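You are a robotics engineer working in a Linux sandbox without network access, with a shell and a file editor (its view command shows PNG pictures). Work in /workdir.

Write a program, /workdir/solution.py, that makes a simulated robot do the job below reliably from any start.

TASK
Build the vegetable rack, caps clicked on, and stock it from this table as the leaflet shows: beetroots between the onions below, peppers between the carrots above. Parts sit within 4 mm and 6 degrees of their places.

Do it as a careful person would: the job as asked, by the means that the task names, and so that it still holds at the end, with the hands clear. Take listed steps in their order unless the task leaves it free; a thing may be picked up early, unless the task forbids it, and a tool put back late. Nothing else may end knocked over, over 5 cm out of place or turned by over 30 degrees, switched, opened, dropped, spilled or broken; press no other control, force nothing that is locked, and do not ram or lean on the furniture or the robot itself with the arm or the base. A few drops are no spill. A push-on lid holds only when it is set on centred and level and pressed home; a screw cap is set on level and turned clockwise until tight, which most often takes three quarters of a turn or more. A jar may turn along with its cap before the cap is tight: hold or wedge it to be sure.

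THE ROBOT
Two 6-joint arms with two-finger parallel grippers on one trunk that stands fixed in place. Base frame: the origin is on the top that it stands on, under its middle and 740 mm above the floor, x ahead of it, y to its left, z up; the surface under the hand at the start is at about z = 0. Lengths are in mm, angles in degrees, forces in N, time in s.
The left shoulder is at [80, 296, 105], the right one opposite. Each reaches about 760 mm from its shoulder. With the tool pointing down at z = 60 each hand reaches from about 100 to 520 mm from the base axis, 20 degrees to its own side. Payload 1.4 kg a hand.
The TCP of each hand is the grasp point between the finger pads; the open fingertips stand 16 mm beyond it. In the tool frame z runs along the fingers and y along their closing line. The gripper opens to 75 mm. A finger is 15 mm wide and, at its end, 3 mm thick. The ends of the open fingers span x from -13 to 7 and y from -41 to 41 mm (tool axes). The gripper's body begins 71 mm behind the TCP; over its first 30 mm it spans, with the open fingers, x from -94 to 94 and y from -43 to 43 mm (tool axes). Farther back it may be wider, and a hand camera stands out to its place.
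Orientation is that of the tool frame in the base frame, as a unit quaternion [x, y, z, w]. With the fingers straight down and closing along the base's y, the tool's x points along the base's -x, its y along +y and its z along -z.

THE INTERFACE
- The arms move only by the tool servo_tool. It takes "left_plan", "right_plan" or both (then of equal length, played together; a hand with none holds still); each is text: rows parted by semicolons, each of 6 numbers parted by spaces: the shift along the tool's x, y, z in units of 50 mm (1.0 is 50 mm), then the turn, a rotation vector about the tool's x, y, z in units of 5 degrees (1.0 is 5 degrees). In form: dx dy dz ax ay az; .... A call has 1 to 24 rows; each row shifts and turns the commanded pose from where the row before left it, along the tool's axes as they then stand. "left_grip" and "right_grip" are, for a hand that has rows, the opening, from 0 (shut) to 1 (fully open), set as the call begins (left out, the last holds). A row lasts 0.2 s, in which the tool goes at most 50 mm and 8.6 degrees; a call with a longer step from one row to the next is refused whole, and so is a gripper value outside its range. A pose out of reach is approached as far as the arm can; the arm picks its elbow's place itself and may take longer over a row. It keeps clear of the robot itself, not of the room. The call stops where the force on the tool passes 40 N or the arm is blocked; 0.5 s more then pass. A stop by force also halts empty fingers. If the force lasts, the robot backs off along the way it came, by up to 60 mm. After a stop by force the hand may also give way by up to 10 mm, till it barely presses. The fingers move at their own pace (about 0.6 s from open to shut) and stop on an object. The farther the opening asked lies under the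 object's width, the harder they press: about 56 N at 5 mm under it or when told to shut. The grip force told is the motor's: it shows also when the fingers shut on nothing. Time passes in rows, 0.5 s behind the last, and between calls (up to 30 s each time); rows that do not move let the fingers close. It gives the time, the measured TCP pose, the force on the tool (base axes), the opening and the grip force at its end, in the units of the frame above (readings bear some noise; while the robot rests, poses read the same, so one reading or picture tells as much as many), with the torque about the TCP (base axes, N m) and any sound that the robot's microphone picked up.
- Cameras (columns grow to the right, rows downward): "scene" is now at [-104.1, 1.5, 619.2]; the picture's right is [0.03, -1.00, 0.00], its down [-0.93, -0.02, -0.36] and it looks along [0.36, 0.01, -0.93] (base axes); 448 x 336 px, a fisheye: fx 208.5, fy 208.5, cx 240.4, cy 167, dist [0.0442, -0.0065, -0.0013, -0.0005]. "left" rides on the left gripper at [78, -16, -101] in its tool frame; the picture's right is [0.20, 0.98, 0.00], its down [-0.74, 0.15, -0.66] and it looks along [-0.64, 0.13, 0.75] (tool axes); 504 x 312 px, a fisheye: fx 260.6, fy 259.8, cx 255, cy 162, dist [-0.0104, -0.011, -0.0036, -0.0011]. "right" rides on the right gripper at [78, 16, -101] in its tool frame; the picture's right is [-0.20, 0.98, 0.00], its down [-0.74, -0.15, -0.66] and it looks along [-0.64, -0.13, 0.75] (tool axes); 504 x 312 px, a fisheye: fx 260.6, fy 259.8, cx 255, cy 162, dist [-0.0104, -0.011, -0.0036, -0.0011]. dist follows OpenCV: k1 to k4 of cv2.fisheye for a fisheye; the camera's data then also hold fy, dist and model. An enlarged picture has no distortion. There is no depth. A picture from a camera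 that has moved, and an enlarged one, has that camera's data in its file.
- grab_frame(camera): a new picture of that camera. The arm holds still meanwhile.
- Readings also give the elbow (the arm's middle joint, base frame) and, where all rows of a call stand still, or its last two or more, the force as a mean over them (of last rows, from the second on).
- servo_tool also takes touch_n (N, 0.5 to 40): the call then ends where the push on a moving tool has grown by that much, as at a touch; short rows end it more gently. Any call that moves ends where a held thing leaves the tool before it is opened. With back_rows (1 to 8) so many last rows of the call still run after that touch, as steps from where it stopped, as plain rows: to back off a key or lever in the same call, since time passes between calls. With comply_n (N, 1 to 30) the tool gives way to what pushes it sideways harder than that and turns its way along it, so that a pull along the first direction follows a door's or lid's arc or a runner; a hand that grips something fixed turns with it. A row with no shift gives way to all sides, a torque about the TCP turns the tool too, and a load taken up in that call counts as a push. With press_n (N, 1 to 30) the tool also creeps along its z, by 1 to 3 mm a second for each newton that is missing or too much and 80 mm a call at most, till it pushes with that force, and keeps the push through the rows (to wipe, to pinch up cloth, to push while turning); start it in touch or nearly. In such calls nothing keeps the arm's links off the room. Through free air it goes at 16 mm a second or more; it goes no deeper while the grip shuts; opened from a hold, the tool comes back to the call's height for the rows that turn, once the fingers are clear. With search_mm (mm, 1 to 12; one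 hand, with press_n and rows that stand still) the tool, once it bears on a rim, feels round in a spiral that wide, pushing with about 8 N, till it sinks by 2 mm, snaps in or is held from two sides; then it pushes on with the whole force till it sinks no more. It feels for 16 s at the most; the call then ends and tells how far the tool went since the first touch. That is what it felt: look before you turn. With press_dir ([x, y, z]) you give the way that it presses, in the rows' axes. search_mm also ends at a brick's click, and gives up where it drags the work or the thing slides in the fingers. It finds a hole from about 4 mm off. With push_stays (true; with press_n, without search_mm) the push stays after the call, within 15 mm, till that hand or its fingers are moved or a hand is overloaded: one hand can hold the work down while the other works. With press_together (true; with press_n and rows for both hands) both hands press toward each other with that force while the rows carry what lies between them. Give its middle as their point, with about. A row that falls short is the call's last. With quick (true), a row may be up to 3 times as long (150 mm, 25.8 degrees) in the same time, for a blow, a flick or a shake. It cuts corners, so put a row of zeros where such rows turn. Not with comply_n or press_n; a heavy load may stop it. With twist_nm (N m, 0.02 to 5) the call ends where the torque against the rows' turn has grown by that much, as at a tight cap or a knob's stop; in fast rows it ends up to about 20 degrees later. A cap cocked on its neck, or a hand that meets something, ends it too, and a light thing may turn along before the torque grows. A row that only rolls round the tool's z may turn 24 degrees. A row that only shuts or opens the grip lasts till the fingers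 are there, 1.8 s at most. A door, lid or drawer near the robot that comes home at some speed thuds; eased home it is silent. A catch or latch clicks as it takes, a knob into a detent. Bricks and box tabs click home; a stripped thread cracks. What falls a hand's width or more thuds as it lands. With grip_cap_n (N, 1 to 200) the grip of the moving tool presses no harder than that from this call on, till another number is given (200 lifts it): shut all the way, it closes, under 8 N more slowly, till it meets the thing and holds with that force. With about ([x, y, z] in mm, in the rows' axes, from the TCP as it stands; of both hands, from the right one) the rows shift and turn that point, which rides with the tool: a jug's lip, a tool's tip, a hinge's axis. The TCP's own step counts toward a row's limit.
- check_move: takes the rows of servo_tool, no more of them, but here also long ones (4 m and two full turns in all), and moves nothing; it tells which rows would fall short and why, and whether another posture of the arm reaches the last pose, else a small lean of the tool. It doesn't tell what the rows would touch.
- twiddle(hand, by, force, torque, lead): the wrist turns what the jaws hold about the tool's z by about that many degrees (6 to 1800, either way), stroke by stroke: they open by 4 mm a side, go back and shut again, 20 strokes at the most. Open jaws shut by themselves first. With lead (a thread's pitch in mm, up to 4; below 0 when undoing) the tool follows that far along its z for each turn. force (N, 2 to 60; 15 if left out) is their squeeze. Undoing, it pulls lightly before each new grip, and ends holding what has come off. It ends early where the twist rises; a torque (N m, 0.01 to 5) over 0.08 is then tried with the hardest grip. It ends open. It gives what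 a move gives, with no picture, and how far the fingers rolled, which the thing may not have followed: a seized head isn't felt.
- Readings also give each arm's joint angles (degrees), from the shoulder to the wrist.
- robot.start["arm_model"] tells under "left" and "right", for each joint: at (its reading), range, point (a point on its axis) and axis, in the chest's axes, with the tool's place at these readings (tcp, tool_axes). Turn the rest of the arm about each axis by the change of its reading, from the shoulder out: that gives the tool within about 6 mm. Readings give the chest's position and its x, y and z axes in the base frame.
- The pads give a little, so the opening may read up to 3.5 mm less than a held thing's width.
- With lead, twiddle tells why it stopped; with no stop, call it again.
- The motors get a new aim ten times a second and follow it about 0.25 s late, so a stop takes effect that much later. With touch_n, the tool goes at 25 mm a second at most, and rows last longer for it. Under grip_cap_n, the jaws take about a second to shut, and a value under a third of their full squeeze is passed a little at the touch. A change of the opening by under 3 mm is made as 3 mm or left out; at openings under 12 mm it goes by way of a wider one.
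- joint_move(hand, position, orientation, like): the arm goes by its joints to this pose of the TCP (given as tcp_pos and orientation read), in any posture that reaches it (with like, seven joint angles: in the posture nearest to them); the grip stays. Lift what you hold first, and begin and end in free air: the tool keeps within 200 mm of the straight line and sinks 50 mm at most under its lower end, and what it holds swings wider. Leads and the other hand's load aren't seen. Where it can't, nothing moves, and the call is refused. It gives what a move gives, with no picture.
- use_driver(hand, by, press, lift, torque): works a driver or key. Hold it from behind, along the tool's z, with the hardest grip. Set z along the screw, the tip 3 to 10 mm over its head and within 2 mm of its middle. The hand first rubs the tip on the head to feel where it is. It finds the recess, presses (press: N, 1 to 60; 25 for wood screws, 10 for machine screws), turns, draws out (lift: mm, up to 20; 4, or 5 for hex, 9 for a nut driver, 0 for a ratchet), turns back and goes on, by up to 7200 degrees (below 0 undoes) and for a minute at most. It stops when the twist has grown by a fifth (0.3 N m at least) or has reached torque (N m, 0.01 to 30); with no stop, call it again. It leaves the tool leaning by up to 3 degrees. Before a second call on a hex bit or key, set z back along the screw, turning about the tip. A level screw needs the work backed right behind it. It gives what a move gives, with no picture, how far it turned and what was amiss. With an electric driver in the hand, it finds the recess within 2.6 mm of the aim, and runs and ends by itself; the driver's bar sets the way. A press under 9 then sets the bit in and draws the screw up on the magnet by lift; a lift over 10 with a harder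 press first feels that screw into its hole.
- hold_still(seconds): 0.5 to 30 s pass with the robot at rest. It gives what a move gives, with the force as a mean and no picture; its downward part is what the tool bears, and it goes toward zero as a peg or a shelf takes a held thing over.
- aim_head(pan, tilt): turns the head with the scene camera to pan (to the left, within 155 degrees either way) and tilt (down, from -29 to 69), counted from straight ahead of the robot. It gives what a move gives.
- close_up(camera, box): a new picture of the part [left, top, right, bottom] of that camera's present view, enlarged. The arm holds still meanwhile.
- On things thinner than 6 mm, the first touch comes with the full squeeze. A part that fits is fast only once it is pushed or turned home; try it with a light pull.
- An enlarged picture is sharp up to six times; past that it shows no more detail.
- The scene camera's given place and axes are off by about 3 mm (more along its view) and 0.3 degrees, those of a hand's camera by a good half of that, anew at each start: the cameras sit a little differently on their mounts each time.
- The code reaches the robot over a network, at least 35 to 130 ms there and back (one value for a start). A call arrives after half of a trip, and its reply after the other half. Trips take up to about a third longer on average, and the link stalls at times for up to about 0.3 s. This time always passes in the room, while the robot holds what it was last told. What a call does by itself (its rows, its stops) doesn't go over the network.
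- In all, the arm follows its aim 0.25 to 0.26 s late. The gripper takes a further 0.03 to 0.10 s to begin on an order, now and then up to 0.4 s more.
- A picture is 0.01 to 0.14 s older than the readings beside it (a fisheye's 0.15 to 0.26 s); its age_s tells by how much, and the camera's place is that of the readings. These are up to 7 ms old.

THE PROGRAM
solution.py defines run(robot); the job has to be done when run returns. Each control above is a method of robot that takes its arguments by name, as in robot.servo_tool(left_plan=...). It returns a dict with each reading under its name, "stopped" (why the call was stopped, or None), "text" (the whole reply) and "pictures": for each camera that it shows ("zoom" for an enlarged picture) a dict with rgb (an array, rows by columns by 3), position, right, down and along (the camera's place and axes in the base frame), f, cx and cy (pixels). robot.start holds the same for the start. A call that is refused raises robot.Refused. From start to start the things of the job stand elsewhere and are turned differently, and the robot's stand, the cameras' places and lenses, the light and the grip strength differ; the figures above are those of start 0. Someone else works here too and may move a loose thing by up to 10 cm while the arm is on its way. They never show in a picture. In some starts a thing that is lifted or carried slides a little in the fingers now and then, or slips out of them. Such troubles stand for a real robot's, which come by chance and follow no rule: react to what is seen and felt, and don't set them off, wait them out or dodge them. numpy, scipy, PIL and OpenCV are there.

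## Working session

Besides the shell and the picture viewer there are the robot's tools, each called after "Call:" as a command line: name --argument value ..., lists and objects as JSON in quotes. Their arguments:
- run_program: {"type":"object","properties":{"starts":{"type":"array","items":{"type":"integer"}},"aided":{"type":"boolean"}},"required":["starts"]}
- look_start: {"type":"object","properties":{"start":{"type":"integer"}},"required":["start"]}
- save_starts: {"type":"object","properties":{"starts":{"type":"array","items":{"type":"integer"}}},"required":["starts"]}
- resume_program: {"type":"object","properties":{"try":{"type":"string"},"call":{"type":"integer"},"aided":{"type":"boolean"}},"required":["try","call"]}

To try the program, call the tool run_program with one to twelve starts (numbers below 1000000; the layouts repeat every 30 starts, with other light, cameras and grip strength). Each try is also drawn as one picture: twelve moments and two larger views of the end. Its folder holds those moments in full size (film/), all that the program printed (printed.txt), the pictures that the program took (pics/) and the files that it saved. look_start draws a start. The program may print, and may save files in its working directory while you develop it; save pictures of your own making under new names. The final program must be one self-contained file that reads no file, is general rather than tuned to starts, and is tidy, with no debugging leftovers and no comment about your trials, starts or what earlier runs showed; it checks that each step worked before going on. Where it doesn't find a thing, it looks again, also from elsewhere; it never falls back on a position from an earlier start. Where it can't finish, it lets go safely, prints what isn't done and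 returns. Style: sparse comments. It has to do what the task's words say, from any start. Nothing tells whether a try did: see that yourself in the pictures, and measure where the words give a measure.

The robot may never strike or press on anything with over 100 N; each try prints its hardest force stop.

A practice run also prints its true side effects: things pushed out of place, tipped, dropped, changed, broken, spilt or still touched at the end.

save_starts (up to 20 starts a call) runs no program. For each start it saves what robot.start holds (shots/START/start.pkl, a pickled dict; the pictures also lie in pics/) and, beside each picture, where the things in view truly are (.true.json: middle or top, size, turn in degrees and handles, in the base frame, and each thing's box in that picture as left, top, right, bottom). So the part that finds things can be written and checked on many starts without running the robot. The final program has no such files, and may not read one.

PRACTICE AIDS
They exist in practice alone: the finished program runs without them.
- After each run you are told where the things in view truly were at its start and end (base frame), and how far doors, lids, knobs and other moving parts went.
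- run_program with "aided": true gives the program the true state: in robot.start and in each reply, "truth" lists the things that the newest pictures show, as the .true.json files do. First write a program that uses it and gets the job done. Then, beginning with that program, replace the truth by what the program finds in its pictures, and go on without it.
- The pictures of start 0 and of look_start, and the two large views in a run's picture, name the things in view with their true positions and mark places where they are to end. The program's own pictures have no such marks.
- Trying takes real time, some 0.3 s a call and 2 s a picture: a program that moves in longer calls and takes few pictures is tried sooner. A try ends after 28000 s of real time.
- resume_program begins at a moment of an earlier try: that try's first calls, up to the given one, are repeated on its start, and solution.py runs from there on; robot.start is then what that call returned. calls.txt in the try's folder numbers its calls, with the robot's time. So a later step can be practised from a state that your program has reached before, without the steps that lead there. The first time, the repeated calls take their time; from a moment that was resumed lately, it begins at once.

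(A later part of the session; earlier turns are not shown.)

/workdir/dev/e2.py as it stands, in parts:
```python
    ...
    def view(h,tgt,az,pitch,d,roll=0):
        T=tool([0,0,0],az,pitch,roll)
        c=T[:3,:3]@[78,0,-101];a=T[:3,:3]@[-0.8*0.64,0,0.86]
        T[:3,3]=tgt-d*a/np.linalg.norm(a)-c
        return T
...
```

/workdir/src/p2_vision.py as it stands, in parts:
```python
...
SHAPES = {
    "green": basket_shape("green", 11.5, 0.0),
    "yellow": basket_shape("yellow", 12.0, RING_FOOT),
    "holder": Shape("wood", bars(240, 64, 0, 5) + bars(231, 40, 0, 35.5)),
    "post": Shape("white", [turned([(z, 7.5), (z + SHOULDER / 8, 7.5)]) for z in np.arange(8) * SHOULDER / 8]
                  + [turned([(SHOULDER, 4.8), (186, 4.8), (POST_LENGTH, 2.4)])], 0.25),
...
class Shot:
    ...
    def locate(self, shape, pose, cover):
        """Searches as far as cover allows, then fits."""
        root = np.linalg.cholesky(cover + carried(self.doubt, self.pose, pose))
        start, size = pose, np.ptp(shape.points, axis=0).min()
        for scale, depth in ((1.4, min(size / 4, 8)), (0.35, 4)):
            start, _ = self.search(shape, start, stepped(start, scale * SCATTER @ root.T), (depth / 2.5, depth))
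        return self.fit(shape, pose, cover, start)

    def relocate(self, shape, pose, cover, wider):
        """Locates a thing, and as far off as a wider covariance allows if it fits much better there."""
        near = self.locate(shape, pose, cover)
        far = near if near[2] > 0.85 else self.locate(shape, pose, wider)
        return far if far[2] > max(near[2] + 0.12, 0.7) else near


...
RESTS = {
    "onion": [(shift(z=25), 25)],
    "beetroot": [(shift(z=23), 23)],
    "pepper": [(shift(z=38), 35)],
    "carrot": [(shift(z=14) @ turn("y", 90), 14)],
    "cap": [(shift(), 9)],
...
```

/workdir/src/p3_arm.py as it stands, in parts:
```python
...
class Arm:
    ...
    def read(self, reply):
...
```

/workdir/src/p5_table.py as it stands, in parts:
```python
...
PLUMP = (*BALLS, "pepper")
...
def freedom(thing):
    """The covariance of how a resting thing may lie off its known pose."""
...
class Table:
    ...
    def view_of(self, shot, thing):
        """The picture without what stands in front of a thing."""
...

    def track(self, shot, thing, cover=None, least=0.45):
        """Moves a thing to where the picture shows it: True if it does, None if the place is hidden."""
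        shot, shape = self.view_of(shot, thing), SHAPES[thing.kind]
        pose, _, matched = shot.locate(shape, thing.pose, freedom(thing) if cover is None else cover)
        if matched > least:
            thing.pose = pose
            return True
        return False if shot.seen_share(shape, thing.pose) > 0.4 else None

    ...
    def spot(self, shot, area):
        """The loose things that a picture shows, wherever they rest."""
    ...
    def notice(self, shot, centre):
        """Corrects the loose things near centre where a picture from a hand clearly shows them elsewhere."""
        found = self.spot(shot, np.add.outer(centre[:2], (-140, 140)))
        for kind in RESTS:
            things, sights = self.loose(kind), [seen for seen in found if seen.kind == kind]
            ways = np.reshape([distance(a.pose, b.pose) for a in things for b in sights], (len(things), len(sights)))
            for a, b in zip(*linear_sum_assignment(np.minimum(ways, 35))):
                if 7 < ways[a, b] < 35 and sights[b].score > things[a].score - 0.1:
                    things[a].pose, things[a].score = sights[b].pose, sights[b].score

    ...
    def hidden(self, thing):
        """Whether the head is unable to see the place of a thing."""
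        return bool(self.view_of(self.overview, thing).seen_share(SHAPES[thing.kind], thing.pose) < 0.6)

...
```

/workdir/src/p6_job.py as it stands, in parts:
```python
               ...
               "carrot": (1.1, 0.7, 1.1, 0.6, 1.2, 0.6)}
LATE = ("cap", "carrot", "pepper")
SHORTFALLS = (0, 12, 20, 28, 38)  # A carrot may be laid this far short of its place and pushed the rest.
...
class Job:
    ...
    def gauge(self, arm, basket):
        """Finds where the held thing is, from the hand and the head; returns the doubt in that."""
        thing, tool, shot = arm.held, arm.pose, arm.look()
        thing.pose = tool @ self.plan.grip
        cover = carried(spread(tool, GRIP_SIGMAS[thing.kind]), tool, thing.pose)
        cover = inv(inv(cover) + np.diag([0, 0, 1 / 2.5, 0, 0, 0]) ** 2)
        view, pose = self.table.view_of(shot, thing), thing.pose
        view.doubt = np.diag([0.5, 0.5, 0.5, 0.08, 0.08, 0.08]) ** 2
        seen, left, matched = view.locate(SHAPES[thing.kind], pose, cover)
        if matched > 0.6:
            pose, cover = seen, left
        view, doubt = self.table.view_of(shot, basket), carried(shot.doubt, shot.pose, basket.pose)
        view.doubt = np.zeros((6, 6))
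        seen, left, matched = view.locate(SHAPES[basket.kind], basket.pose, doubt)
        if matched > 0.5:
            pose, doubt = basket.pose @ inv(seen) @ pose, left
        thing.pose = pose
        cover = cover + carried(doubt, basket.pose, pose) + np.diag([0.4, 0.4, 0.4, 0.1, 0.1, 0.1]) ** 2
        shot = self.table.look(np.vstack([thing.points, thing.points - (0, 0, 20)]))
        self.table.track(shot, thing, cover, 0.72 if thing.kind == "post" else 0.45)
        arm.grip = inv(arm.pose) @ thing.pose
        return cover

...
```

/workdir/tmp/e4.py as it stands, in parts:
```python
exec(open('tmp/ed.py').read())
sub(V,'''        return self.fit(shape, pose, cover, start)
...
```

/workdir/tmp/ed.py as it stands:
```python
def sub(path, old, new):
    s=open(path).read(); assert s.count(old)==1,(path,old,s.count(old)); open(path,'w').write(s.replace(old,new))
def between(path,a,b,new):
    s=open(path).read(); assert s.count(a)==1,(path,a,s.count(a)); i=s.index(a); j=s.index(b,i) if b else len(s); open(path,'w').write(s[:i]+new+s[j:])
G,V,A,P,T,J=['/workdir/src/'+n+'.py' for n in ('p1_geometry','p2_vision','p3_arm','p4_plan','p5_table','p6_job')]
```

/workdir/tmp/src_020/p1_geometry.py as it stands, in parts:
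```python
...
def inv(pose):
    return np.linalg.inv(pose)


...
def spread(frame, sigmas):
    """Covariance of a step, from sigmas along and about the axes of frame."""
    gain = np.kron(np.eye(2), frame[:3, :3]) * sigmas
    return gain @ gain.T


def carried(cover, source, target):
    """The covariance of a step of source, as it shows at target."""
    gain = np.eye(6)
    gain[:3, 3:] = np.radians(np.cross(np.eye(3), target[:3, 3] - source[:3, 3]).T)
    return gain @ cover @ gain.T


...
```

```bash
cd /workdir; cat src/p4_plan.py
```

```text
# ---------------------------------------------------------------- planning

WEIGHTS = {"onion": 0.7, "beetroot": 0.6, "pepper": 0.6, "carrot": 0.6, "cap": 0.0, "post": 0.3,
           "green": 1.5, "yellow": 1.5}


def solid(pose, half=(0, 0, 0), radius=0.0):
    """A box with rounded edges; it may be as thin as a rod or a ball."""
    return pose, half, radius


def rod(a, b, radius):
    axis = np.subtract(b, a)
    pose = shift(*np.add(a, b) / 2) @ turn("z", np.degrees(np.arctan2(axis[1], axis[0])))
    return solid(pose @ turn("y", np.degrees(np.arctan2(norm(axis[:2]), axis[2]))), (0, 0, norm(axis) / 2), radius)


def basket_solids(lug_foot):
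    a, b, _ = basket_wall(31, 1)
    solids = [solid(shift(z=FLOOR / 2), (a - 4, b - 4, FLOOR / 2))]
    for side in range(4):
        along, out = (b, a) if side % 2 else (a, b)
        solids.append(solid(turn("z", 90 * side) @ shift(0, out, 31) @ turn("x", -5.65), (along - 4, 0, 29), 2.2))
    for x, y in LUGS:
        solids.append(solid(shift(x, y, (lug_foot + RIM) / 2), (8, 8, (RIM - lug_foot) / 2 - 4), 4))
        solids.append(solid(shift(np.sign(x) * (a - 3), np.sign(y) * (b - 3), 31), (0, 0, 26), 5))
    return solids


def basket_load(lug_heights):
    return np.vstack([balls(9, span(100, 25), span(66, 22), [9]), balls(11, LUGS[::2, 0], LUGS[:2, 1], lug_heights),
                      np.insert(rounded_loop(110, 75, 14, 55)[::2], 3, 9, axis=1)])


SOLIDS = {
    "green": basket_solids(0),
    "yellow": basket_solids(RING_FOOT),
    "holder": [solid(shift(z=18), (117, 22, 18)), solid(shift(z=3), (120, 32, 3))],
    "tray": [solid(shift(z=2), (150, 126, 2))] + [solid(turn("z", 90 * side) @ shift(0, out, 8), (along, 3, 4), 4)
                                                 for side, (along, out) in enumerate(((152, 130), (130, 152)) * 2)],
    "post": [rod((0, 0, 7), (0, 0, SHOULDER - 5), 7.5), rod((0, 0, SHOULDER), (0, 0, POST_LENGTH - 4), 4.8)],
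    "cap": [solid(shift(z=9), (5, 5, 3), 6)],
    "onion": [solid(shift(), radius=26), rod((0, 0, 0), (0, 0, 27), 6)],
    "beetroot": [solid(shift(), radius=24)],
    "pepper": [rod((0, 0, -10), (0, 0, -2), 26.5), rod((0, 0, 0), (0, 0, 33), 6)],
    "carrot": [rod((-0.5, -2.5, 0), (-2, 0, 60), 14.6), rod((4.5, -0.5, -65), (0, -3, -10), 10.5)],
}
LOADS = {
    "green": basket_load((11, 32, 54)),
    "yellow": basket_load((54,)),
    "post": bead_line((0, 0, 7), (0, 0, POST_LENGTH - 6), 8, 14),
    "cap": balls(12, [0], [0], [10]),
    "onion": balls(26, [0], [0], [0]),
    "beetroot": balls(24, [0], [0], [0]),
    "pepper": balls(26, [0], [0], (-11, 0)),
    "carrot": CARROT[1:8, [1, 2, 0, 3]] + (0, 0, 0, 1),
}


class Thing:
    """A thing of the job, or a slot for one. If it has a base, it rides on that."""

    def __init__(self, kind, local=None, base=None, score=1.0):
        self.kind, self.local, self.base, self.score = kind, local, base, score
        self.tries, self.mends, self.allowance = 0, 0, np.zeros(3)

    @property
    def pose(self):
        return self.local if self.base is None else self.base.pose @ self.local

    @pose.setter
    def pose(self, pose):
        self.local = pose if self.base is None else inv(self.base.pose) @ pose

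    @property
    def place(self):
        return self.pose[:3, 3]

    @property
    def points(self):
        return apply(self.pose, SHAPES[self.kind].points)

    def rest_on(self, base):
        pose, self.base = self.pose, base
        self.pose = pose

    def solids(self):
        return [(self.pose @ pose, half, radius) for pose, half, radius in SOLIDS[self.kind]]


class Space:
    """What an arm has to keep clear of, and from where the head watches."""

    def __init__(self, solids, eye=None):
        self.eye = eye
        poses, halves, radii = zip(*solids)
        back = inv(np.array(poses)).astype(np.float32)
        self.axes, self.origins = back[:, :3, :3].transpose(2, 1, 0).reshape(3, -1), back[:, :3, 3].T
        self.halves, self.radii = np.array(halves, np.float32).T, np.array(radii, np.float32)

    def gaps(self, centres, radii):
        """Least gap from each set of balls to each solid."""
        result = []
        for part in np.array_split(centres.astype(np.float32), len(centres) // 40 + 1):
            local = (part.reshape(-1, 3) @ self.axes).reshape(part.shape + (len(self.radii),))
            beyond = np.abs(local + self.origins) - self.halves
            gap = np.sqrt((np.maximum(beyond, 0) ** 2).sum(2)) + np.minimum(beyond.max(2), 0)
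            result.append((gap - np.float32(radii)[:, None]).min(1) - self.radii)
        return np.vstack(result)

    def sight_gap(self, eyes, points):
        share = np.linspace(0.02, 1, 50)[:, None]
        lines = points[..., None, :] + share * (eyes - points)[..., None, :]
        return self.gaps(lines.reshape(-1, len(share), 3), np.zeros(len(share))).min(1)


def sweep(arm, angles, opening, load=None):
    """Centres and radii of the balls of an arm and its load, and the gap between its own parts."""
    groups = arm.body(angles, opening)
    if load is not None:
        groups.append((apply(arm.pose_at(angles), load[:, :3]), load[:, 3]))
    near, near_radii = (np.concatenate(part, axis) for part, axis in zip(zip(*groups[:3]), (1, 0)))
    far, far_radii = (np.concatenate(part, axis) for part, axis in zip(zip(groups[7], *groups[10:]), (1, 0)))
    own = norm(far[:, :, None] - near[:, None], axis=-1) - far_radii[:, None] - near_radii
    centres, radii = (np.concatenate(part, axis) for part, axis in zip(zip(*groups), (1, 0)))
    foot = norm(centres[:, len(near_radii):] - arm.foot[:3, 3] - (0, 0, 70), axis=-1) - radii[len(near_radii):] - 75
    return centres, radii, 3 * np.minimum(own.min((1, 2)) - 8, foot.min(1) - 12)


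def load_of(kind, grip):
    return np.c_[apply(grip, LOADS[kind][:, :3]), LOADS[kind][:, 3]]


def clearance(arm, space, angles, opening, load=None):
    centres, radii, own = sweep(arm, angles, opening, load)
    return np.minimum(space.gaps(centres, radii).min(1), own)


def strain(arm, space, poses, opening, costs, weight=1.0, ample=14.0):
    """Adds to costs what speaks against each tool pose: joints near their ends and narrow gaps."""
    costs = np.array(costs, float)
    live = np.flatnonzero(np.isfinite(costs))
    angles = arm.angles_for(poses[live])
    leeway = arm.leeway(angles)
    wrist = chain(arm.side, np.nan_to_num(angles))[2]
    good = (leeway > 2.5) & (norm(wrist[:, :2, 3], axis=1) > 70) & (angles[:, 2] > 25)
    costs[live[~good]] = np.inf
    live, angles = live[good], angles[good]
    if len(live):
        centres, radii, own = sweep(arm, angles, opening)
        gaps = np.c_[space.gaps(centres, radii), own]
        awkward = 2 * ramp(leeway[good], 10, 2) ** 2 + 0.3 * ((angles[:, 4] - 90) / 45) ** 2
        awkward += 2 * ramp(distance(poses[live], arm.foot), 480, 750) ** 2 + 4 * ramp(angles[:, 2], 55, 25) ** 2
        awkward += sum(2.5 * np.exp(-(norm(angles - sore, axis=1) / 18) ** 2) for sore in arm.sore)
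        narrow = 4 * (np.maximum(1 - gaps / ample, 0) ** 4).sum(1)
        costs[live] += np.where(gaps.min(1) < 0.3, np.inf, weight * (awkward + narrow))
    return costs


def screening(arm, eye, tools, opening, points):
    """For each tool pose, the share of its points that the arm hides from the eye."""
    centres, radii, _ = sweep(arm, arm.angles_for(tools), opening)
    rays = unit(points - eye)
    along = np.minimum((centres - eye) @ np.swapaxes(rays, 1, 2), norm(points - eye, axis=-1)[:, None])
    gaps = norm((centres - eye)[:, :, None] - along[..., None] * rays[:, None], axis=-1) - radii[:, None]
    return ramp(gaps.min(1), 9, 0).mean(1)


class Router:
    """Finds ways for an arm with its load, as lists of joint angles."""

    def __init__(self, arm, space, opening, rng):
        self.arm, self.space, self.opening, self.rng = arm, space, opening, rng
        self.load = load_of(arm.held.kind, arm.grip) if arm.held else None

    def gaps(self, angles):
        return clearance(self.arm, self.space, angles, self.opening, self.load) - (0 if self.arm.views else 25)

    def way_out(self, angles):
        """From a narrow place to where there is room, in short steps through the widest gap."""
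        arm, rng = self.arm, self.rng
        ways, ranks, gaps = angles[None, None], np.zeros(1), self.gaps(angles[None])
        for stride in (12, 16, 20, 25, 30, 30, 35, 35, 35):
            if gaps[0] > 30:
                break
            parents = rng.integers(len(ways), size=400)
            spins = rng.normal(size=(400, 3)) * rng.uniform(size=(400, 1)) ** 2 / 6
            steps = stride * np.c_[unit(rng.normal(size=(400, 3)) + (0, 0, 0.5)), spins]
            trials = arm.angles_for(stepped(arm.pose_at(ways[parents, -1]), steps))
            good = (arm.leeway(trials) > 3) & (trials[:, 2] > 20)
            if not good.any():
                break
            parents, trials = parents[good], trials[good]
            gaps = np.minimum(self.gaps(trials), 35)
            ranks = 0.5 * ranks[parents] + gaps + 0.15 * distance(arm.pose_at(trials), arm.pose_at(angles))
            best = np.argsort(-ranks)[:30]
            for share in (0.33, 0.67):
                between = self.gaps(trials[best] + share * (ways[parents[best], -1] - trials[best]))
                ranks[best] += 2 * np.minimum(between - gaps[best], 0)
            best = best[np.argsort(-ranks[best])[:8]]
            ways = np.concatenate([ways[parents[best]], trials[best, None]], 1)
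            ranks, gaps = ranks[best], gaps[best]
        return list(ways[0])

    def way_between(self, start, goal, margin, count):
        """A way through random postures that keeps a margin, less of it near its ends; or None."""
        arm, rng, ends = self.arm, self.rng, np.array([start, goal])
        end_gaps, end_centres = self.gaps(ends), sweep(arm, ends, self.opening, self.load)[0]

        def clear(angles):
            centres = sweep(arm, angles, self.opening, self.load)[0]
            away = norm(centres[:, None] - end_centres, axis=-1).max(-1)
            needed = np.minimum(margin, (end_gaps - 1.5 + 0.12 * away).min(1))
            wrist = turn("z", arm.side * angles[:, 0]) @ chain(arm.side, angles)[2]
            return (self.gaps(angles) >= needed) & (wrist[:, 0, 3] > 45)

        def length(a, b):
            return norm((a - b) * (7, 7, 6, 4, 3, 2), axis=-1)

        line = start + np.clip(rng.uniform(-0.4, 1.4, (count, 1)), 0, 1) * (goal - start)
        line[:, 1:] += rng.uniform(size=(count, 1)) ** 3 * (PARK - line)[:, 1:]
        noise = rng.normal(size=(count, 6)) * (10, 16, 18, 8, 6, 10) * rng.uniform(0.2, 0.7 + count / 600, (count, 1))
        noise[:, 3] -= noise[:, 1] + noise[:, 2] + np.abs(noise[:, 3])
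        lifts = arm.angles_for(shift(z=np.array([25, 50, 90, 140])) @ arm.pose_at(ends)[:, None])
        nodes = np.vstack([*lifts, line + noise, PARK])
        nodes[:, 3] = np.minimum(nodes[:, 3], HIGH[3] - 6)
        nodes = nodes[arm.leeway(nodes) > 3]
        nodes = np.vstack([ends, nodes[clear(nodes)]])
        lengths = length(nodes[:, None], nodes)
        weights, checked = lengths + lengths ** 2 / 3000 + 60, set()
        for _ in range(count * count // 700):
            before = dijkstra(weights, indices=1, return_predecessors=True)[1]
            path = [0]
            while path[-1] > -1 and path[-1] != 1:
                path.append(before[path[-1]])
            if path[-1] != 1:
                break
            for a, b in zip(path, path[1:]):
                if (a, b) not in checked:
                    between = np.linspace(nodes[a], nodes[b], int(lengths[a, b] / 12) + 3)[1:-1]
                    fine = clear(between)
                    if not fine.all():
                        weights[a, b] = weights[b, a] = 0
                        weights[length(nodes, between[~fine][0]) < 40] *= 1.15
                        break
                    checked.add((a, b))
            else:
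                return list(nodes[path[1:-1]])
        return None

    def route(self, goal):
        out, back = [self.arm.angles], [goal]
        for margin, count in ((30, 200), (30, 350), (18, 450), (18, 650), (9, 800), (6, 1000)):
            middle = self.way_between(out[-1], back[-1], margin, count)
            if middle is not None:
                return out[1:] + middle + back[::-1]
            out, back = self.way_out(out[0]), self.way_out(goal)
        self.arm.sore.append(goal)
        raise Setback("no free way")


class Handling:
    """How a kind of thing is held: tool poses in its own frame with their costs, openings and squeeze.

    The loaded hand comes and goes straight up and down, by lift where it takes the thing and by drop at its place.
    """

    def __init__(self, grips, costs, width, wide, loose, squeeze, lift, drop, turns=np.arange(0, 360, 10)):
        self.grips, self.costs, self.turns = grips, costs, turn("z", turns)
        self.width, self.wide, self.loose, self.squeeze = width, wide, loose, squeeze
        self.lift, self.drop = lift, drop

    def opening_for(self, thing):
        return self.wide if thing.base is None else self.loose + 2


def round_handling(width, height, leans):
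    pitch, lean = grid(np.arange(40, 141, 10), leans).T
    grips = shift(z=height) @ facing(0, pitch, lean) @ shift(1, 0, -6)
    costs = ((pitch - 85) / 35) ** 2 + (lean / 22) ** 2
    return Handling(grips, costs, width, width + 17, width + 9, 22, 45, 45)


def post_handling():
    pitch = np.r_[np.arange(15, 86, 5), np.arange(95, 166, 10)]
    height = np.maximum(POST_LENGTH - 48 / np.sin(np.radians(pitch)), 105)
    costs = ((pitch - 70) / 40) ** 2
    return Handling(shift(z=height) @ facing(0, pitch) @ shift(2, 0, -2), costs, 15, 42, 30, 200, 45, 64)


def cap_handling():
    pitch = np.arange(40, 141, 5)
    tip = 16 * np.sin(np.radians(pitch)) + np.where(pitch < 90, 7, -6) * np.cos(np.radians(pitch))
    back = (tip + 2.5 - 11) / np.sin(np.radians(pitch))
    grips = shift(z=11) @ facing(0, pitch) @ shift(z=-back)
    return Handling(grips, ((pitch - 90) / 28) ** 2, 22, 42, 32, 200, 40, 26)


def on_carrot(along, half=8):
    """A level frame in a carrot, halfway between two of its sections."""
    a, b = (np.array([np.interp(along + end, CARROT[:, 0], CARROT[:, k]) for k in (1, 2)]) for end in (-half, half))
    return shift(*(a + b) / 2, along) @ turn("x", np.degrees(a[1] - b[1]) / (2 * half)) @ turn("y", -90)


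def carrot_handling():
    pitch, bearing, along, lean = grid(np.arange(45, 136, 7.5), (0, 180), span(40, 20), span(17, 8.5)).T
    grips = on_carrot(along) @ shift(z=1) @ turn("x", lean) @ facing(bearing, pitch) @ shift(1, 0, -10)
    return Handling(grips, ((pitch - 85) / 35) ** 2 + ((along - 15) / 50) ** 2, 26, 46, 34, 22, 32, 45, (0,))


def carrot_pushes():
    """Tool poses with the straight edges of both fingers against a carrot's side, their tips just off the floor."""
    pitch, side = grid(np.arange(50, 91, 2.5), (-1, 1)).T
    depth = 16 - (9.5 + 13.5 * np.cos(np.radians(pitch))) / np.sin(np.radians(pitch))
    return on_carrot(12, 35) @ facing(-92.4 * side, pitch) @ shift(-20.4, 0, -depth), 4 * ramp(pitch, 75, 55) ** 2


def basket_handling():
    pitch, flip, along, side = grid(np.arange(40, 141, 5), (0, 180), (-25, -12, 0, 12, 25), (0, 90, 180, 270)).T
    short = side % 180 > 0
    wall = turn("z", side) @ shift(0, np.where(short, *basket_wall(50, 0.7)[:2]), 50) @ turn("x", -5.65)
    grips = wall @ shift(x=along) @ facing(flip, pitch)
    return Handling(grips, ((pitch - 90) / 35) ** 2 + (along / 18) ** 2 + short, 3, 34, 22, 200, 40, 42, (0,))


HANDLING = {
    "onion": round_handling(51, 0, (-30, -15, 0, 15, 30)),
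    "beetroot": round_handling(46, 0, (-30, -15, 0, 15, 30)),
    "pepper": round_handling(52, 2, (0,)),
    "carrot": carrot_handling(),
    "cap": cap_handling(),
    "post": post_handling(),
    **dict.fromkeys(BASKETS, basket_handling()),
}
(PUSHES, PUSH_COSTS), PUSH_OPENING = carrot_pushes(), 68
# Points of the fitted parts that the head should see as they go home.
WATCHED = {"post": grid([0], [0], (-14, 0, 40, 80)), "cap": grid([0], [0], (-12, 2)), "yellow": np.c_[LUGS, [RIM] * 4]}


def fits_between(kind, opening):
    width = HANDLING[kind].width
    return max(0.8 * width - 3, 1.2) < opening < 1.2 * width + 3


class Visit:
    """The hand at a thing: the thing's pose, the tool's pose on it, and where the empty hand waits."""

    def __init__(self, pose, tool, hover, cost):
        self.pose, self.tool, self.hover, self.cost = pose, tool, hover, cost


def visits(arm, space, kind, poses, grips, opening, rise, costs, placing=False):
    """For each grip the best visit to a thing that is at one of the poses; costs go by grip and pose."""
    handling = HANDLING[kind]
    costs = np.repeat(np.broadcast_to(costs, (len(grips), len(poses))), len(handling.turns))
    poses = (poses[:, None] @ handling.turns).reshape(-1, 4, 4)
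    tools = (poses @ grips[:, None]).reshape(-1, 4, 4)
    costs = np.where(arm.leeway(arm.angles_for(shift(z=rise) @ tools)) > 2.5, costs, np.inf)
    costs = strain(arm, space, tools, opening, costs)
    live = np.flatnonzero(np.isfinite(costs))
    if placing and kind in WATCHED and len(live):
        points = apply(shift(z=rise) @ poses[live % len(poses)], WATCHED[kind])
        costs[live] += 2.5 * screening(arm, space.eye, shift(z=rise) @ tools[live], opening, points)
        if kind == "cap":
            costs[live] += 5 * ramp(arm.leeway(arm.pressing(arm.angles_for(tools[live]), 22)), 2, -8)
    table = costs.reshape(len(grips), -1)
    table[table > np.sort(table)[:, :6].max(1, keepdims=True)] = np.inf
    for share in (0, 0.5, 1):
        costs = strain(arm, space, shift(z=share * rise) @ tools, handling.width, costs, weight=0.25)
    ways = [tools @ shift(z=-65), shift(z=65) @ tools, shift(z=40) @ tools @ shift(z=-35)]
    options = np.array([costs + extra for extra in (0, 0.3, 0.15)])
    for k, way in enumerate(ways):
        for share in (0.3, 0.6, 1):
            options[k] = strain(arm, space, tools + share * (way - tools), opening, options[k], weight=0.2)
    best = options.min(0).reshape(len(grips), -1).argmin(1)
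    result = []
    for k, index in enumerate(best):
        n = k * len(poses) + index
        way = options[:, n].argmin()
        result.append(Visit(poses[index], tools[n], ways[way][n], options[way, n]))
    return result


def picks(arm, space, thing):
    handling = HANDLING[thing.kind]
    return visits(arm, space, thing.kind, thing.pose[None], handling.grips, handling.opening_for(thing),
                  handling.lift, handling.costs[:, None])


def places(arm, space, kind, goals, grips, costs):
    handling = HANDLING[kind]
    return visits(arm, space, kind, goals, grips, handling.loose, handling.drop, costs, placing=True)
```

```bash
cd /workdir; cat tmp/rl.py; cat tmp/st.py; cat dev/harness.py; cat dev/stress.py; cat build.sh
```

```text
exec(open('tmp/st.py').read())
import re,os,collections,time
def pics(run):
    L=log(run);calls=[n for n in sorted(L) if L[n][0] in('grab_frame','close_up')]
    files=sorted(glob.glob(f'/workdir/runs/{run}/pics/*.png'),key=lambda f:int(os.path.basename(f).split('_')[0]))
    files=[f for f in files if not os.path.basename(f).startswith('000')]
    assert len(files)==len(calls),(len(files),len(calls))
    return dict(zip(calls,files)),L
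def handshot(arm,p,opening):
    arm.opening=opening
    arm.raw = solve(arm.side, inv(arm.nominal_foot) @ camera_pose(p) @ inv(arm.mount))
    rates, noise = arm.camera_slopes(arm.raw)
    return Shot(p, arm.camera_at(arm.raw, arm.errors), noise + rates @ arm.error_cover @ rates.T).without(arm.hulls(1.5)[-2:])
num=lambda s:np.array([float(x) for x in re.findall(r'-?\d+\.?\d*',s)])
def cases(run):
    P,L=pics(run);lines=open(f'/workdir/runs/{run}/log.txt').read().split('\n');take=None
    for l in lines:
        m=re.match(r'\[(\d+) \d+s\] TAKE (\w+) (\w+) \((.*?) h',l)
        if m: take=m
        r=re.match(r'\[(\d+) \d+s\]    recheck (\w+) \((.*?) h.*?\) \((\[.*?\])',l)
        if r and take and r[2] in RESTS:
            t,take=take,None;n=int(r[1])
            if L[n][1].get('camera')!=t[2]: continue
            j=load(run,int(t[1]));T=j.table;arm=j.arms[t[2]=='right'];arm.held=None
            th=min([x for x in T.things if x.kind==t[3]],key=lambda x:norm(x.place-num(t[4])),default=None)
            if th is None or th.base: continue
            k=max(c for c in L if c<n and L[c][0]=='servo_tool')
            yield j,arm,th,handshot(arm,picture(P[n]),L[k][2][arm.name+'_opening']),num(r[4]),num(r[3]),n
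if __name__=='__main__':
  rng=np.random.default_rng(0);S=collections.defaultdict(list)
  for run in RUNS if 'RUNS' in globals() else os.environ['RUNS'].split():
    for j,arm,th,shot,true,was,n in cases(run):
        T=j.table;p0=th.pose
        if norm((true-th.place)[:2])>40: continue
        for r in (0,rng.uniform(8,20),rng.uniform(20,35)):
            a=rng.uniform(0,7);th.pose=stepped(p0,(r*np.cos(a),r*np.sin(a),0,0,0,rng.uniform(-10,10)*(r>0)*(th.kind=='carrot')))
            v=T.view_of(shot,th);c=freedom(th);g=np.diag([3.2,3.2,1,1,1,2])
            pose,_,m=v.relocate(SHAPES[th.kind],th.pose,c,g@c@g);e=norm((pose[:3,3]-true)[:2])
            S[th.kind,int(r>0)+int(r>20)].append((e,m))
            if e>7 and m>0.45: print(run,n,th.kind,'r%.0f err %.1f m %.2f (run had %.1f)'%(r,e,m,norm((was-true)[:2])))
  for k in sorted(S):
    a=np.array(S[k]);ok=a[:,1]>0.45;print(k,len(a),'found %.2f'%ok.mean(),'err',np.percentile(a[ok,0],[50,90,100]),'m',np.percentile(a[:,1],[5,50]).round(2))
import sys,pickle,glob,io,zlib
for f in sorted(glob.glob('/workdir/src/p*.py')): exec(open(f).read())
np.set_printoptions(precision=1,suppress=True,linewidth=200)
class U(pickle.Unpickler):
    def persistent_load(s,i): return None if i in('robot','none') else globals()[i]
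def load(run,n):
    S=pickle.load(open(f'/workdir/runs/{run}/states.pkl','rb'));n=max(k for k in S if k<=n)
    j=U(io.BytesIO(zlib.decompress(S[n]))).load()
    j.table.__dict__.setdefault('phantoms',[])
    for a in j.arms: a.__dict__.setdefault('sore',[])
    j.table.room=j.table.room[:6]
    return j
def short(T): return '(%.1f %.1f %.1f h%.1f t%.1f)' % (*T[:3, 3], heading(T), tilt(T))
def pitch(T): return np.degrees(np.arcsin(-T[2, 2]))
def log(run): return {n:(name,kw,r,aims) for n,name,kw,r,aims in pickle.load(open(f'/workdir/runs/{run}/log.pkl','rb'))}
import json
from PIL import Image
def picture(path):
    p=json.load(open(path[:-4]+'.json'));p['rgb']=np.array(Image.open(path).convert('RGB'));return p
def overview(run,j,k=0):
    p=picture(sorted(glob.glob(f'/workdir/runs/{run}/pics/*_scene.png'))[k]);pose=camera_pose(p)
    j.table.overview=Shot(p,j.table.correction@pose,j.table.doubt);return j.table.overview


# ---- development harness
import pickle, time, traceback, os
np.set_printoptions(precision=1, suppress=True, linewidth=170)
LOG = []
NAMES = {'green': 'green basket', 'yellow': 'yellow basket', 'post': 'rack post', 'onion': 'red onion', 'beetroot': 'beetroot',
         'pepper': 'green pepper', 'carrot': 'carrot', 'cap': 'post cap'}
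class Spy:
    def __init__(s, r):
        s._r = r; s.Refused = r.Refused; s.start = dict(r.start); s.n = s.calls = 0; s.truth = {}; s.clock = 0
    def __getattr__(s, name):
        f = getattr(s._r, name)
        def g(**kw):
            r = f(**kw); s.n += 1; s.calls += 1; s.clock = r.get('clock', s.clock)
            LOG.append((s.n, name, kw, {k: v for k, v in r.items() if k not in ('pictures', 'truth')}, [a.aim for a in JOB[0].arms] if JOB else None))
            if r.get('truth'):
                s.truth = r['truth']
                for t in (s.truth['things'] if isinstance(s.truth, dict) else s.truth):
                    if 'basket' in t['name']: TRUEB[t['name'].split()[0]] = t
            t = r.get('text', '')
            for line in t.split('\n'):
                if any(w in line.lower() for w in ('sound', 'click', 'thud', 'heard')): say('TEXT', line[:200])
            if r.get('stopped'): say('STOPPED', r['stopped'])
            return r
        return g
JOB = []; SPY = []; TRUEB = {}
OUT = open('log.txt', 'w')
def say(*a):
    builtins.print('[%d %.0fs]' % (SPY[0].n, SPY[0].clock), *a, flush=True, file=OUT)
    if a[0].startswith(('SETBACK', 'END', 'STOPPED')): builtins.print('[%d %.0fs]' % (SPY[0].n, SPY[0].clock), *[str(x)[:90] for x in a], flush=True)
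def short(T): return '(%.1f %.1f %.1f h%.1f t%.1f)' % (*T[:3, 3], heading(T), tilt(T))
_fit = Shot.fit
KIND = {id(v): k for k, v in SHAPES.items()}
def fit(self, shape, pose, cover, start=None, reaches=(6, 4, 3, 2, 2)):
    r = _fit(self, shape, pose, cover, start, reaches); k = KIND[id(shape)]
    say('   fit', k, 'cam%d' % self.size[0], 'm%.2f' % r[2], short(r[0]), 'moved', step_between(pose, r[0]), 'sd', np.sqrt(np.diag(r[1])))
    im = cv2.resize(self.rgb[:, :, ::-1].astype(np.uint8), None, fx=1.5, fy=1.5, interpolation=cv2.INTER_CUBIC)
    hid = cv2.resize(self.hidden, im.shape[1::-1], interpolation=cv2.INTER_NEAREST)
    cv2.drawContours(im, cv2.findContours(hid, cv2.RETR_LIST, cv2.CHAIN_APPROX_SIMPLE)[0], -1, (255, 0, 255), 1)
    for u in self.outline(shape, r[0])[1]: cv2.circle(im, tuple(np.round(((u + .5) * 1.5 - .5) * 16).astype(int)), 14, (255, 255, 0), -1, cv2.LINE_AA, 4)
    cv2.imwrite('f%03d_%s.jpg' % (SPY[0].n, k), im)
    return r
Shot.fit = fit
_learn = Arm.learn
def learn(self, raw, camera, cover):
    b = step_between(self.camera_at(raw, self.errors), camera); t0 = self.pose; _learn(self, raw, camera, cover)
    say('   learn', self.name, len(self.views), 'miss', b, 'tcp moved', step_between(t0, self.pose)[:3], 'left', step_between(self.camera_at(raw, self.errors), camera))
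Arm.learn = learn
def harness(main):
    def run(robot):
        spy = Spy(robot); SPY.append(spy); t0 = time.time()
        try: main(spy)
        except Exception: say(traceback.format_exc()); print(traceback.format_exc()[-300:])
        say('END real %.0fs' % (time.time() - t0))
        pickle.dump(LOG, open('log.pkl', 'wb'))
        if JOB: pickle.dump([(a.errors, a.error_cover, a.views) for a in JOB[0].arms], open('cal.pkl', 'wb'))
    return run
_init = Job.__init__
def init(self, robot): _init(self, robot); JOB.append(self)
Job.__init__ = init
def show_table(t):
    for x in t.things + ([t.tray] if t.tray else []): say('  ', x.kind, short(x.pose), '%.2f' % x.score, *(['placed', x.local[:3, 3], 'misfit %.2f' % misfit(x, x.base), 'TRUE', truelocal(x)] if x.base else []))
    say('   room', [s[0][:3, 3] for s in t.room[2:5]], 'missing', {k: t.missing(k) for k in COUNTS if t.missing(k)})
def wrap(cls, name, after=None, before=None):
    f = getattr(cls, name)
    def g(self, *a, **k):
        if before: before(self, *a, **k)
        r = f(self, *a, **k)
        if after: after(self, r, *a, **k)
        return r
    setattr(cls, name, g)
def pitch(T): return np.degrees(np.arcsin(-T[2, 2]))
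def joints(a): return np.round(np.nan_to_num(a)).astype(int)
wrap(Arm, 'slide', lambda s, r, pose, *a, **k: say('   slide z%.0f err' % pose[2, 3], step_between(pose, s.pose), 'F', s.force, 'open', s.opening, *(['part', step_between(pose @ s.grip, s.pose @ s.grip)[:3]] if s.held else [])))
wrap(Arm, 'settle', lambda s, r, pose, *a, **k: say('   settle err', step_between(pose, s.pose), 'F', s.force, *(['part', step_between(pose @ s.grip, s.pose @ s.grip)[:3]] if s.held else [])))
wrap(Arm, 'lean', lambda s, r, pose, f, *a: say('   lean', f, 'err', step_between(pose, s.pose), 'F', s.force, 'clicks', s.clicks))
wrap(Arm, 'fingers', lambda s, r, o, **k: say('   fingers', round(o, 1), '->', s.opening, s.reply[s.name + '_grasp_force']))
wrap(Job, 'take', None, lambda s, p: say('TAKE', p.arm.name, p.thing.kind, short(p.thing.pose), '->', short(p.place.pose), 'slot' if p.slot.base else 'SPOT', 'cost %.1f %.1f pitch %.0f %.0f' % (p.pick.cost, p.cost, pitch(p.pick.tool), pitch(p.place.tool)), joints(p.arm.angles_for(p.pick.tool)), joints(p.arm.angles_for(p.place.tool))))
wrap(Job, 'advance', None, lambda s: snapshot(s))
wrap(Job, 'hunt', lambda s, r: show_table(s.table), lambda s: say('HUNT'))
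wrap(Job, 'recover', lambda s, r: show_table(s.table), lambda s: (snapshot(s), say('RECOVER')))
def placed(t): say('PLACED', t.kind, short(t.pose), 'local', t.local[:3, 3] if t.base else 'LOOSE', 'misfit %.2f' % (misfit(t, t.base) if t.base else -1), 'TRUE', truelocal(t))
wrap(Job, 'deliver', lambda s, r, *a: placed(s.plan.thing))
wrap(Job, 'mend', None, lambda s, t: say('MEND', t.kind, t.local[:3, 3], 'misfit %.2f' % misfit(t, t.base), t.base.mends, 'TRUE', truelocal(t)))
wrap(Job, 'gauge', lambda s, r, a, b: say('   gauge', short(a.pose @ a.grip), 'grip moved', step_between(a.pose @ s.plan.grip, a.pose @ a.grip), 'TRUE', true(Thing(a.held.kind, a.pose @ a.grip)), true(b)[1:2] if true(b) else None))
wrap(Job, 'lower', lambda s, r, a, b, g: say('LOWERED', r, step_between(g, a.pose @ a.grip)), lambda s, a, b, g: say('   from', step_between(g, a.pose @ a.grip)))
wrap(Job, 'nudge', None, lambda s, p: say('NUDGE', p.thing.local[:3, 3], p.arm.name, 'cost %.1f pitch %.0f' % (p.cost, pitch(p.place.tool))))
wrap(Arm, 'insist', lambda s, r, pose, w: say('   insist err', step_between(pose, s.pose), 'F', s.force))
wrap(Job, 'recheck', lambda s, r, a, t: say('   recheck', t.kind, short(t.pose), true(t)))
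_route = Router.route
def route(s, goal):
    t = time.time(); r = _route(s, goal); say('   route', s.arm.name, len(r), '%.1fs' % (time.time() - t), 'gaps', s.gaps(np.array([s.arm.angles] + r))); return r
Router.route = route
import builtins, io, zlib, base64
def print(*a, **k):
    if a and a[0] == 'Looking again:': say('SETBACK', *a[1:])
    else: builtins.print(*a, **k)
STATES = {}
class Packer(pickle.Pickler):
    def persistent_id(s, o):
        if o is SPY[0]: return 'robot'
        if isinstance(o, type) and globals().get(o.__name__) is o and o.__module__ == Job.__module__: return o.__name__
        if isinstance(o, np.ndarray) and o.dtype == np.float32 and o.size > 50000: return 'none'
        if isinstance(o, dict) and 'rgb' in o: return 'none'
class Unpacker(pickle.Unpickler):
    def persistent_load(s, i): return SPY[0] if i == 'robot' else None if i == 'none' else globals()[i]
def snapshot(j):
    b = io.BytesIO(); Packer(b).dump(j); STATES[SPY[0].calls] = zlib.compress(b.getvalue())
    pickle.dump(STATES, open('states.pkl', 'wb')); say('SNAP', SPY[0].calls)
def restore(robot):
    n, S = pickle.loads(base64.b85decode(STATE)); robot.n = robot.calls = n
    j = Unpacker(io.BytesIO(zlib.decompress(S))).load(); JOB.append(j)
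    j.table.look()
    return j
CENTRE = {'post': 95, 'cap': 9, 'green': 31, 'yellow': 31}
def true(thing):
    """true minus believed centre, true yaw and tilt"""
    T = SPY[0].truth; T = T['things'] if isinstance(T, dict) and T else T
    c = [t for t in T if t['name'] == NAMES[thing.kind]]
    if c:
        near = apply(thing.pose, [[0, 0, CENTRE.get(thing.kind, 0)]])[0]
        t = min(c, key=lambda t: norm(np.array(t['centre']) - near)); return t['centre'], np.array(t['centre']) - near, t['yaw'], t['tilt']
def truelocal(thing):
    """true offset from the true slot, tilt"""
    r = true(thing)
    if not r or not thing.base or thing.base.base.kind not in TRUEB: return r
    basket = thing.base.base; b = TRUEB[basket.kind]; yaw = heading(basket.pose) + (b['yaw'] - heading(basket.pose) + 90) % 180 - 90
    slot = shift(*b['centre'][:2], b['centre'][2] - 31) @ turn('z', yaw) @ thing.base.local
    return apply(inv(slot), [r[0]])[0] - (0, 0, CENTRE.get(thing.kind, 0)), r[2], r[3]
SETBACKS=8
SLIPKINDS=('onion','beetroot','carrot')
def main(robot):
    j=Job(robot);j.unfold();T=j.table
    rng=np.random.default_rng(int(abs(robot.start['left_tcp_pos'][0]*1000+robot.start['right_tcp_pos'][1]*10)))
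    for _ in range(3):
        try:
            j.recover()
            for a in j.arms: j.calibrate(a)
            g=T.green;spots=[s for s in T.free_spots(g) if 40<distance(s.pose,g.pose)<100];rng.shuffle(spots)
            ways=[w for w in j.transfers(g,spots[:12]) if w.cost<6] if spots and MOVE else []
            if ways: j.take(ways[0]);j.deliver(*j.destination())
            break
        except Setback as e: say('SETBACK',e)
    kind=SLIPKINDS[rng.integers(len(SLIPKINDS))];state={'n':rng.integers(2),'share':rng.choice([0,rng.uniform()])}
    _travel=Job.travel
    def travel(self,arm,angles,opening=None):
        if arm.held and arm.held.kind==kind:
            state['n']-=1
            if state['n']==-1:
                self.park(self.arms[arm is self.arms[0]])
                way=[arm.angles]+Router(arm,self.table.space(arm),arm.opening,self.rng).route(angles)
                s=state['share']*(len(way)-1);k=int(s)
                for w in way[1:k+1]: arm.refuge=arm.angles;arm.swing(w,32)
                if s>0: arm.refuge=arm.angles;arm.swing(way[k]+(s-k)*(way[k+1]-way[k]),32)
                say('SLIP',kind,short(arm.pose@arm.grip));builtins.print('SLIP',kind,short(arm.pose@arm.grip))
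                arm.fingers(arm.opening+14);arm.fingers(0);arm.adrift=True
                raise Setback('simulated slip')
        return _travel(self,arm,angles,opening)
    Job.travel=travel
    if not j.work(): j.give_up();print('GAVE UP')
    print(j.faults())
MOVE=True
run=harness(main)
#!/bin/sh
# build.sh            -> final program
# build.sh dev/tN.py  -> with the development harness
cd /workdir
if [ -n "$1" ]; then cat src/p*.py dev/harness.py "$@" > solution.py; else cat src/p*.py > solution.py; fi
python3 -c "import ast;ast.parse(open('solution.py').read())" && wc -l solution.py
```

```bash
cd /workdir; cat > tmp/e1.py <<'EOF'
exec(open('tmp/ed.py').read())
sub(V,'''    def relocate(self, shape, pose, cover, wider):
        """Locates a thing, and as far off as a wider covariance allows if it fits much better there."""
        near = self.locate(shape, pose, cover)
        far = near if near[2] > 0.85 else self.locate(shape, pose, wider)
''','''    def relocate(self, shape, pose, cover, slip):
        """Locates a thing; also as far off as the covariance of a slip allows, if it fits much better there."""
        near = self.locate(shape, pose, cover)
        far = self.locate(shape, pose, cover + slip) if near[2] < 0.85 and np.any(slip) else near
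''')
sub(T,'''    def track(self, shot, thing, cover=None, least=0.45):
        """Moves a thing to where the picture shows it: True if it does, None if the place is hidden."""
        shot, shape = self.view_of(shot, thing), SHAPES[thing.kind]
        pose, _, matched = shot.locate(shape, thing.pose, freedom(thing) if cover is None else cover)
''','''    def track(self, shot, thing, cover=None, least=0.45, slip=0):
        """Moves a thing to where the picture shows it: True if it does, None if the place is hidden."""
        shot, shape = self.view_of(shot, thing), SHAPES[thing.kind]
        if cover is None:
            cover = freedom(thing)
            slip = (thing.kind == "carrot") * (8 * cover + spread(thing.pose, (0, 0, 12, 0, 0, 0)))
        pose, _, matched = shot.relocate(shape, thing.pose, cover, slip)
''')
sub(T,'''        """Corrects the loose things near centre where a picture from a hand clearly shows them elsewhere."""
        found = self.spot(shot, np.add.outer(centre[:2], (-140, 140)))
        for kind in RESTS:
''','''        """Corrects the small loose things near centre where a picture from a hand clearly shows them elsewhere."""
        found = self.spot(shot, np.add.outer(centre[:2], (-140, 140)))
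        for kind in (*PLUMP, "cap"):
''')
sub(J,'''        cover = inv(inv(cover) + np.diag([0, 0, 1 / 2.5, 0, 0, 0]) ** 2)
        view, pose''','''        cover = inv(inv(cover) + np.diag([0, 0, 1 / 2.5, 0, 0, 0]) ** 2)
        slip = (thing.kind == "carrot") * carried(spread(tool, CARROT_SLIP), tool, thing.pose)
        view, pose''')
sub(J,'''        seen, left, matched = view.locate(SHAPES[thing.kind], pose, cover)
        if matched > 0.6:
            pose, cover = seen, left
''','''        seen, left, matched = view.relocate(SHAPES[thing.kind], pose, cover, slip)
        if matched > 0.6:
            pose, cover = seen, left
''')
sub(J,'''0.72 if thing.kind == "post" else 0.45)''','''0.72 if thing.kind == "post" else 0.45, slip)''')
sub(J,'''LATE = (''','''CARROT_SLIP = (8, 0, 8, 0, 9, 0)
LATE = (''')
EOF
python3 tmp/e1.py; ./build.sh; ls runs | tail -30; grep -E "TAKE|PLACED|MEND|NUDGE|SETB|SLIP|SNAP" runs/030_start155/log.txt | cut -c1-200 | head -80
```

```text
2208 solution.py
027_start1
027_start13
027_start2
027_start23
027_start9
028_start1
028_start123
028_start124
028_start127
028_start129
028_start131
028_start132
028_start133
028_start134
028_start135
028_start137
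028_start144
029_start131
030_start150
030_start151
030_start152
030_start153
030_start154
030_start155
030_start156
030_start157
030_start158
030_start159
030_start160
030_start161
[6 18s] SNAP 6
[73 122s] TAKE left green (241.8 38.6 -0.1 h96.4 t0.0) -> (172.3 -14.5 0.0 h111.4 t0.0) SPOT cost 0.0 0.1 pitch 82 82 [ 47  26  89  65  82 -36] [ 58  20  96  60  83 -10]
[96 171s] PLACED green (174.4 -14.9 -0.0 h111.6 t0.0) local LOOSE misfit -1.00 TRUE ([169.0, -15.0, 31.0], array([-5.4, -0.1,  0. ]), -68.0, 0)
[96 171s] SNAP 96
[107 180s] SNAP 107
[107 180s] TAKE right onion (422.3 -289.1 29.0 h0.0 t0.0) -> (178.0 65.6 29.0 h121.5 t0.0) slot cost 1.7 3.1 pitch 65 65 [  5  12 115  28  90 -38] [ 72  12 115  29  83 -51]
[115 208s] SNAP 115
[133 242s] PLACED onion (181.1 67.6 29.0 h0.0 t0.0) local [ 0.8 -3.7  0. ] misfit 1.04 TRUE (array([-1.1, -1.5,  0. ]), -86.0, 16)
[133 242s] SNAP 133
[133 242s] TAKE right onion (332.6 -291.1 29.0 h0.0 t0.0) -> (114.7 40.7 29.0 h-18.5 t0.0) slot cost 1.4 3.3 pitch 72 72 [-16   3 127  41  74  64] [ 65   8 122  36  78  84]
[142 267s] SNAP 142
[157 292s] PLACED onion (116.7 41.8 29.0 h0.0 t0.0) local [ 0.3 -2.3 -0. ] misfit 0.67 TRUE (array([ 2. , -0.6,  0. ]), 137.0, 16)
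[157 292s] SNAP 157
[157 292s] TAKE right onion (334.6 -376.8 29.0 h0.0 t0.0) -> (168.2 -95.2 29.0 h71.5 t0.0) slot cost 0.0 0.8 pitch 90 90 [-10  16 108  56  90 -50] [ 60   5 121  54  89 -11]
[165 309s] SNAP 165
[179 327s] PLACED onion (169.7 -96.1 29.0 h0.0 t0.0) local [-1.4 -1.1  0. ] misfit 0.55 TRUE (array([ 0.3, -0.3,  0. ]), 147.0, 16)
[179 327s] SNAP 179
[179 327s] TAKE right onion (223.0 -227.3 29.0 h0.0 t0.0) -> (231.5 -70.3 29.0 h61.5 t0.0) slot cost 1.7 4.5 pitch 72 72 [  19  -30  148   52   75 -111] [ 59   7 119  43 104  -5]
[187 342s] SNAP 187
[200 359s] PLACED onion (233.1 -69.6 29.0 h-0.0 t0.0) local [ 0.  -1.9  0. ] misfit 0.57 TRUE (array([-1. ,  0.3,  0. ]), -153.0, 16)
[200 359s] SNAP 200
[200 359s] SNAP 200
[217 367s] SNAP 217
[217 367s] MEND onion [-0.2 -2.3  0. ] misfit 0.69 0 TRUE (array([-1.4, -2.5,  0. ]), -86.0, 16)
[217 367s] TAKE left onion (180.3 66.2 29.0 h0.1 t0.0) -> (178.1 65.5 29.0 h-128.5 t0.0) slot cost 3.0 5.0 pitch 75 75 [ 70  16 107  69  82 -61] [ 70  16 107  69  81 -60]
[225 391s] SNAP 225
[241 410s] PLACED onion (178.6 65.5 29.0 h0.0 t0.0) local [-0.2 -0.4 -0. ] misfit 0.22 TRUE (array([-2.2,  1.1,  0. ]), -84.0, 16)
[241 410s] SNAP 241
[241 410s] SNAP 241
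[258 420s] SNAP 258
[258 420s] TAKE right beetroot (231.0 -305.0 27.0 h0.0 t0.0) -> (204.9 -2.4 27.0 h21.5 t0.0) slot cost 0.2 0.3 pitch 70 70 [ -1 -25 146  42  99  28] [ 63  10 115  40 102  40]
[266 442s] SNAP 266
[267 446s] SLIP beetroot (227.1 -60.8 143.1 h11.8 t10.3)
[271 453s] SETBACK simulated slip
[271 453s] SNAP 271
[293 472s] SNAP 293
[293 472s] MEND onion [ -9.  -11.6   0.1] misfit 3.78 0 TRUE (array([-11.3, -11.8,   0. ]), -166.0, 21)
[293 472s] SNAP 293
[293 472s] MEND onion [ -9.  -11.6   0.1] misfit 3.78 1 TRUE (array([-11.3, -11.8,   0. ]), -166.0, 21)
[293 472s] SNAP 293
[293 472s] MEND onion [ -9.  -11.6   0.1] misfit 3.78 2 TRUE (array([-11.3, -11.8,   0. ]), -166.0, 21)
[293 472s] SNAP 293
[293 472s] MEND onion [ -9.  -11.6   0.1] misfit 3.78 3 TRUE (array([-11.3, -11.8,   0. ]), -166.0, 21)
[293 472s] SNAP 293
[293 472s] MEND onion [ -9.  -11.6   0.1] misfit 3.78 4 TRUE (array([-11.3, -11.8,   0. ]), -166.0, 21)
[293 472s] SNAP 293
[293 472s] MEND onion [ -9.  -11.6   0.1] misfit 3.78 5 TRUE (array([-11.3, -11.8,   0. ]), -166.0, 21)
[293 472s] SNAP 293
[293 472s] MEND onion [ -9.  -11.6   0.1] misfit 3.78 6 TRUE (array([-11.3, -11.8,   0. ]), -166.0, 21)
[293 472s] SNAP 293
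[293 472s] MEND onion [10.7  5.8 -0. ] misfit 3.13 1 TRUE (array([10.8,  6.6,  0. ]), -89.0, 17)
[293 472s] SNAP 293
[293 472s] MEND onion [10.7  5.8 -0. ] misfit 3.13 2 TRUE (array([10.8,  6.6,  0. ]), -89.0, 17)
[293 472s] SNAP 293
[293 472s] MEND onion [10.7  5.8 -0. ] misfit 3.13 3 TRUE (array([10.8,  6.6,  0. ]), -89.0, 17)
[293 472s] SNAP 293
[293 472s] MEND onion [10.7  5.8 -0. ] misfit 3.13 4 TRUE (array([10.8,  6.6,  0. ]), -89.0, 17)
[293 472s] SNAP 293
[293 472s] MEND onion [10.7  5.8 -0. ] misfit 3.13 5 TRUE (array([10.8,  6.6,  0. ]), -89.0, 17)
[293 472s] SNAP 293
[293 472s] MEND onion [10.7  5.8 -0. ] misfit 3.13 6 TRUE (array([10.8,  6.6,  0. ]), -89.0, 17)
[293 472s] SNAP 293
[293 472s] TAKE right beetroot (422.3 -203.4 27.0 h0.0 t0.0) -> (204.9 -2.4 27.0 h101.5 t0.0) slot cost 1.9 3.2 pitch 72 72 [ 18  17 108  37  88 -63] [ 69   9 117  37  96 -35]
[301 503s] SNAP 301
[319 528s] PLACED beetroot (205.3 -2.7 27.0 h0.0 t0.0) local [-0.5 -0.3 -0. ] misfit 0.13 TRUE (array([-1.8,  0.2,  0. ]), 176.0, 0)
[319 528s] SNAP 319
[319 528s] SETBACK no way to move a beetroot
[319 528s] SNAP 319
[337 538s] SNAP 337
[337 538s] SETBACK no way to move a beetroot
[337 538s] SNAP 337
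[353 538s] SNAP 353
[353 538s] SETBACK no way to move a beetroot
[353 538s] SNAP 353
[369 538s] SNAP 369
[369 538s] SETBACK no way to move a beetroot
[369 538s] SNAP 369
[385 538s] SNAP 385
[385 538s] SETBACK no way to move a beetroot
[385 538s] SNAP 385
```

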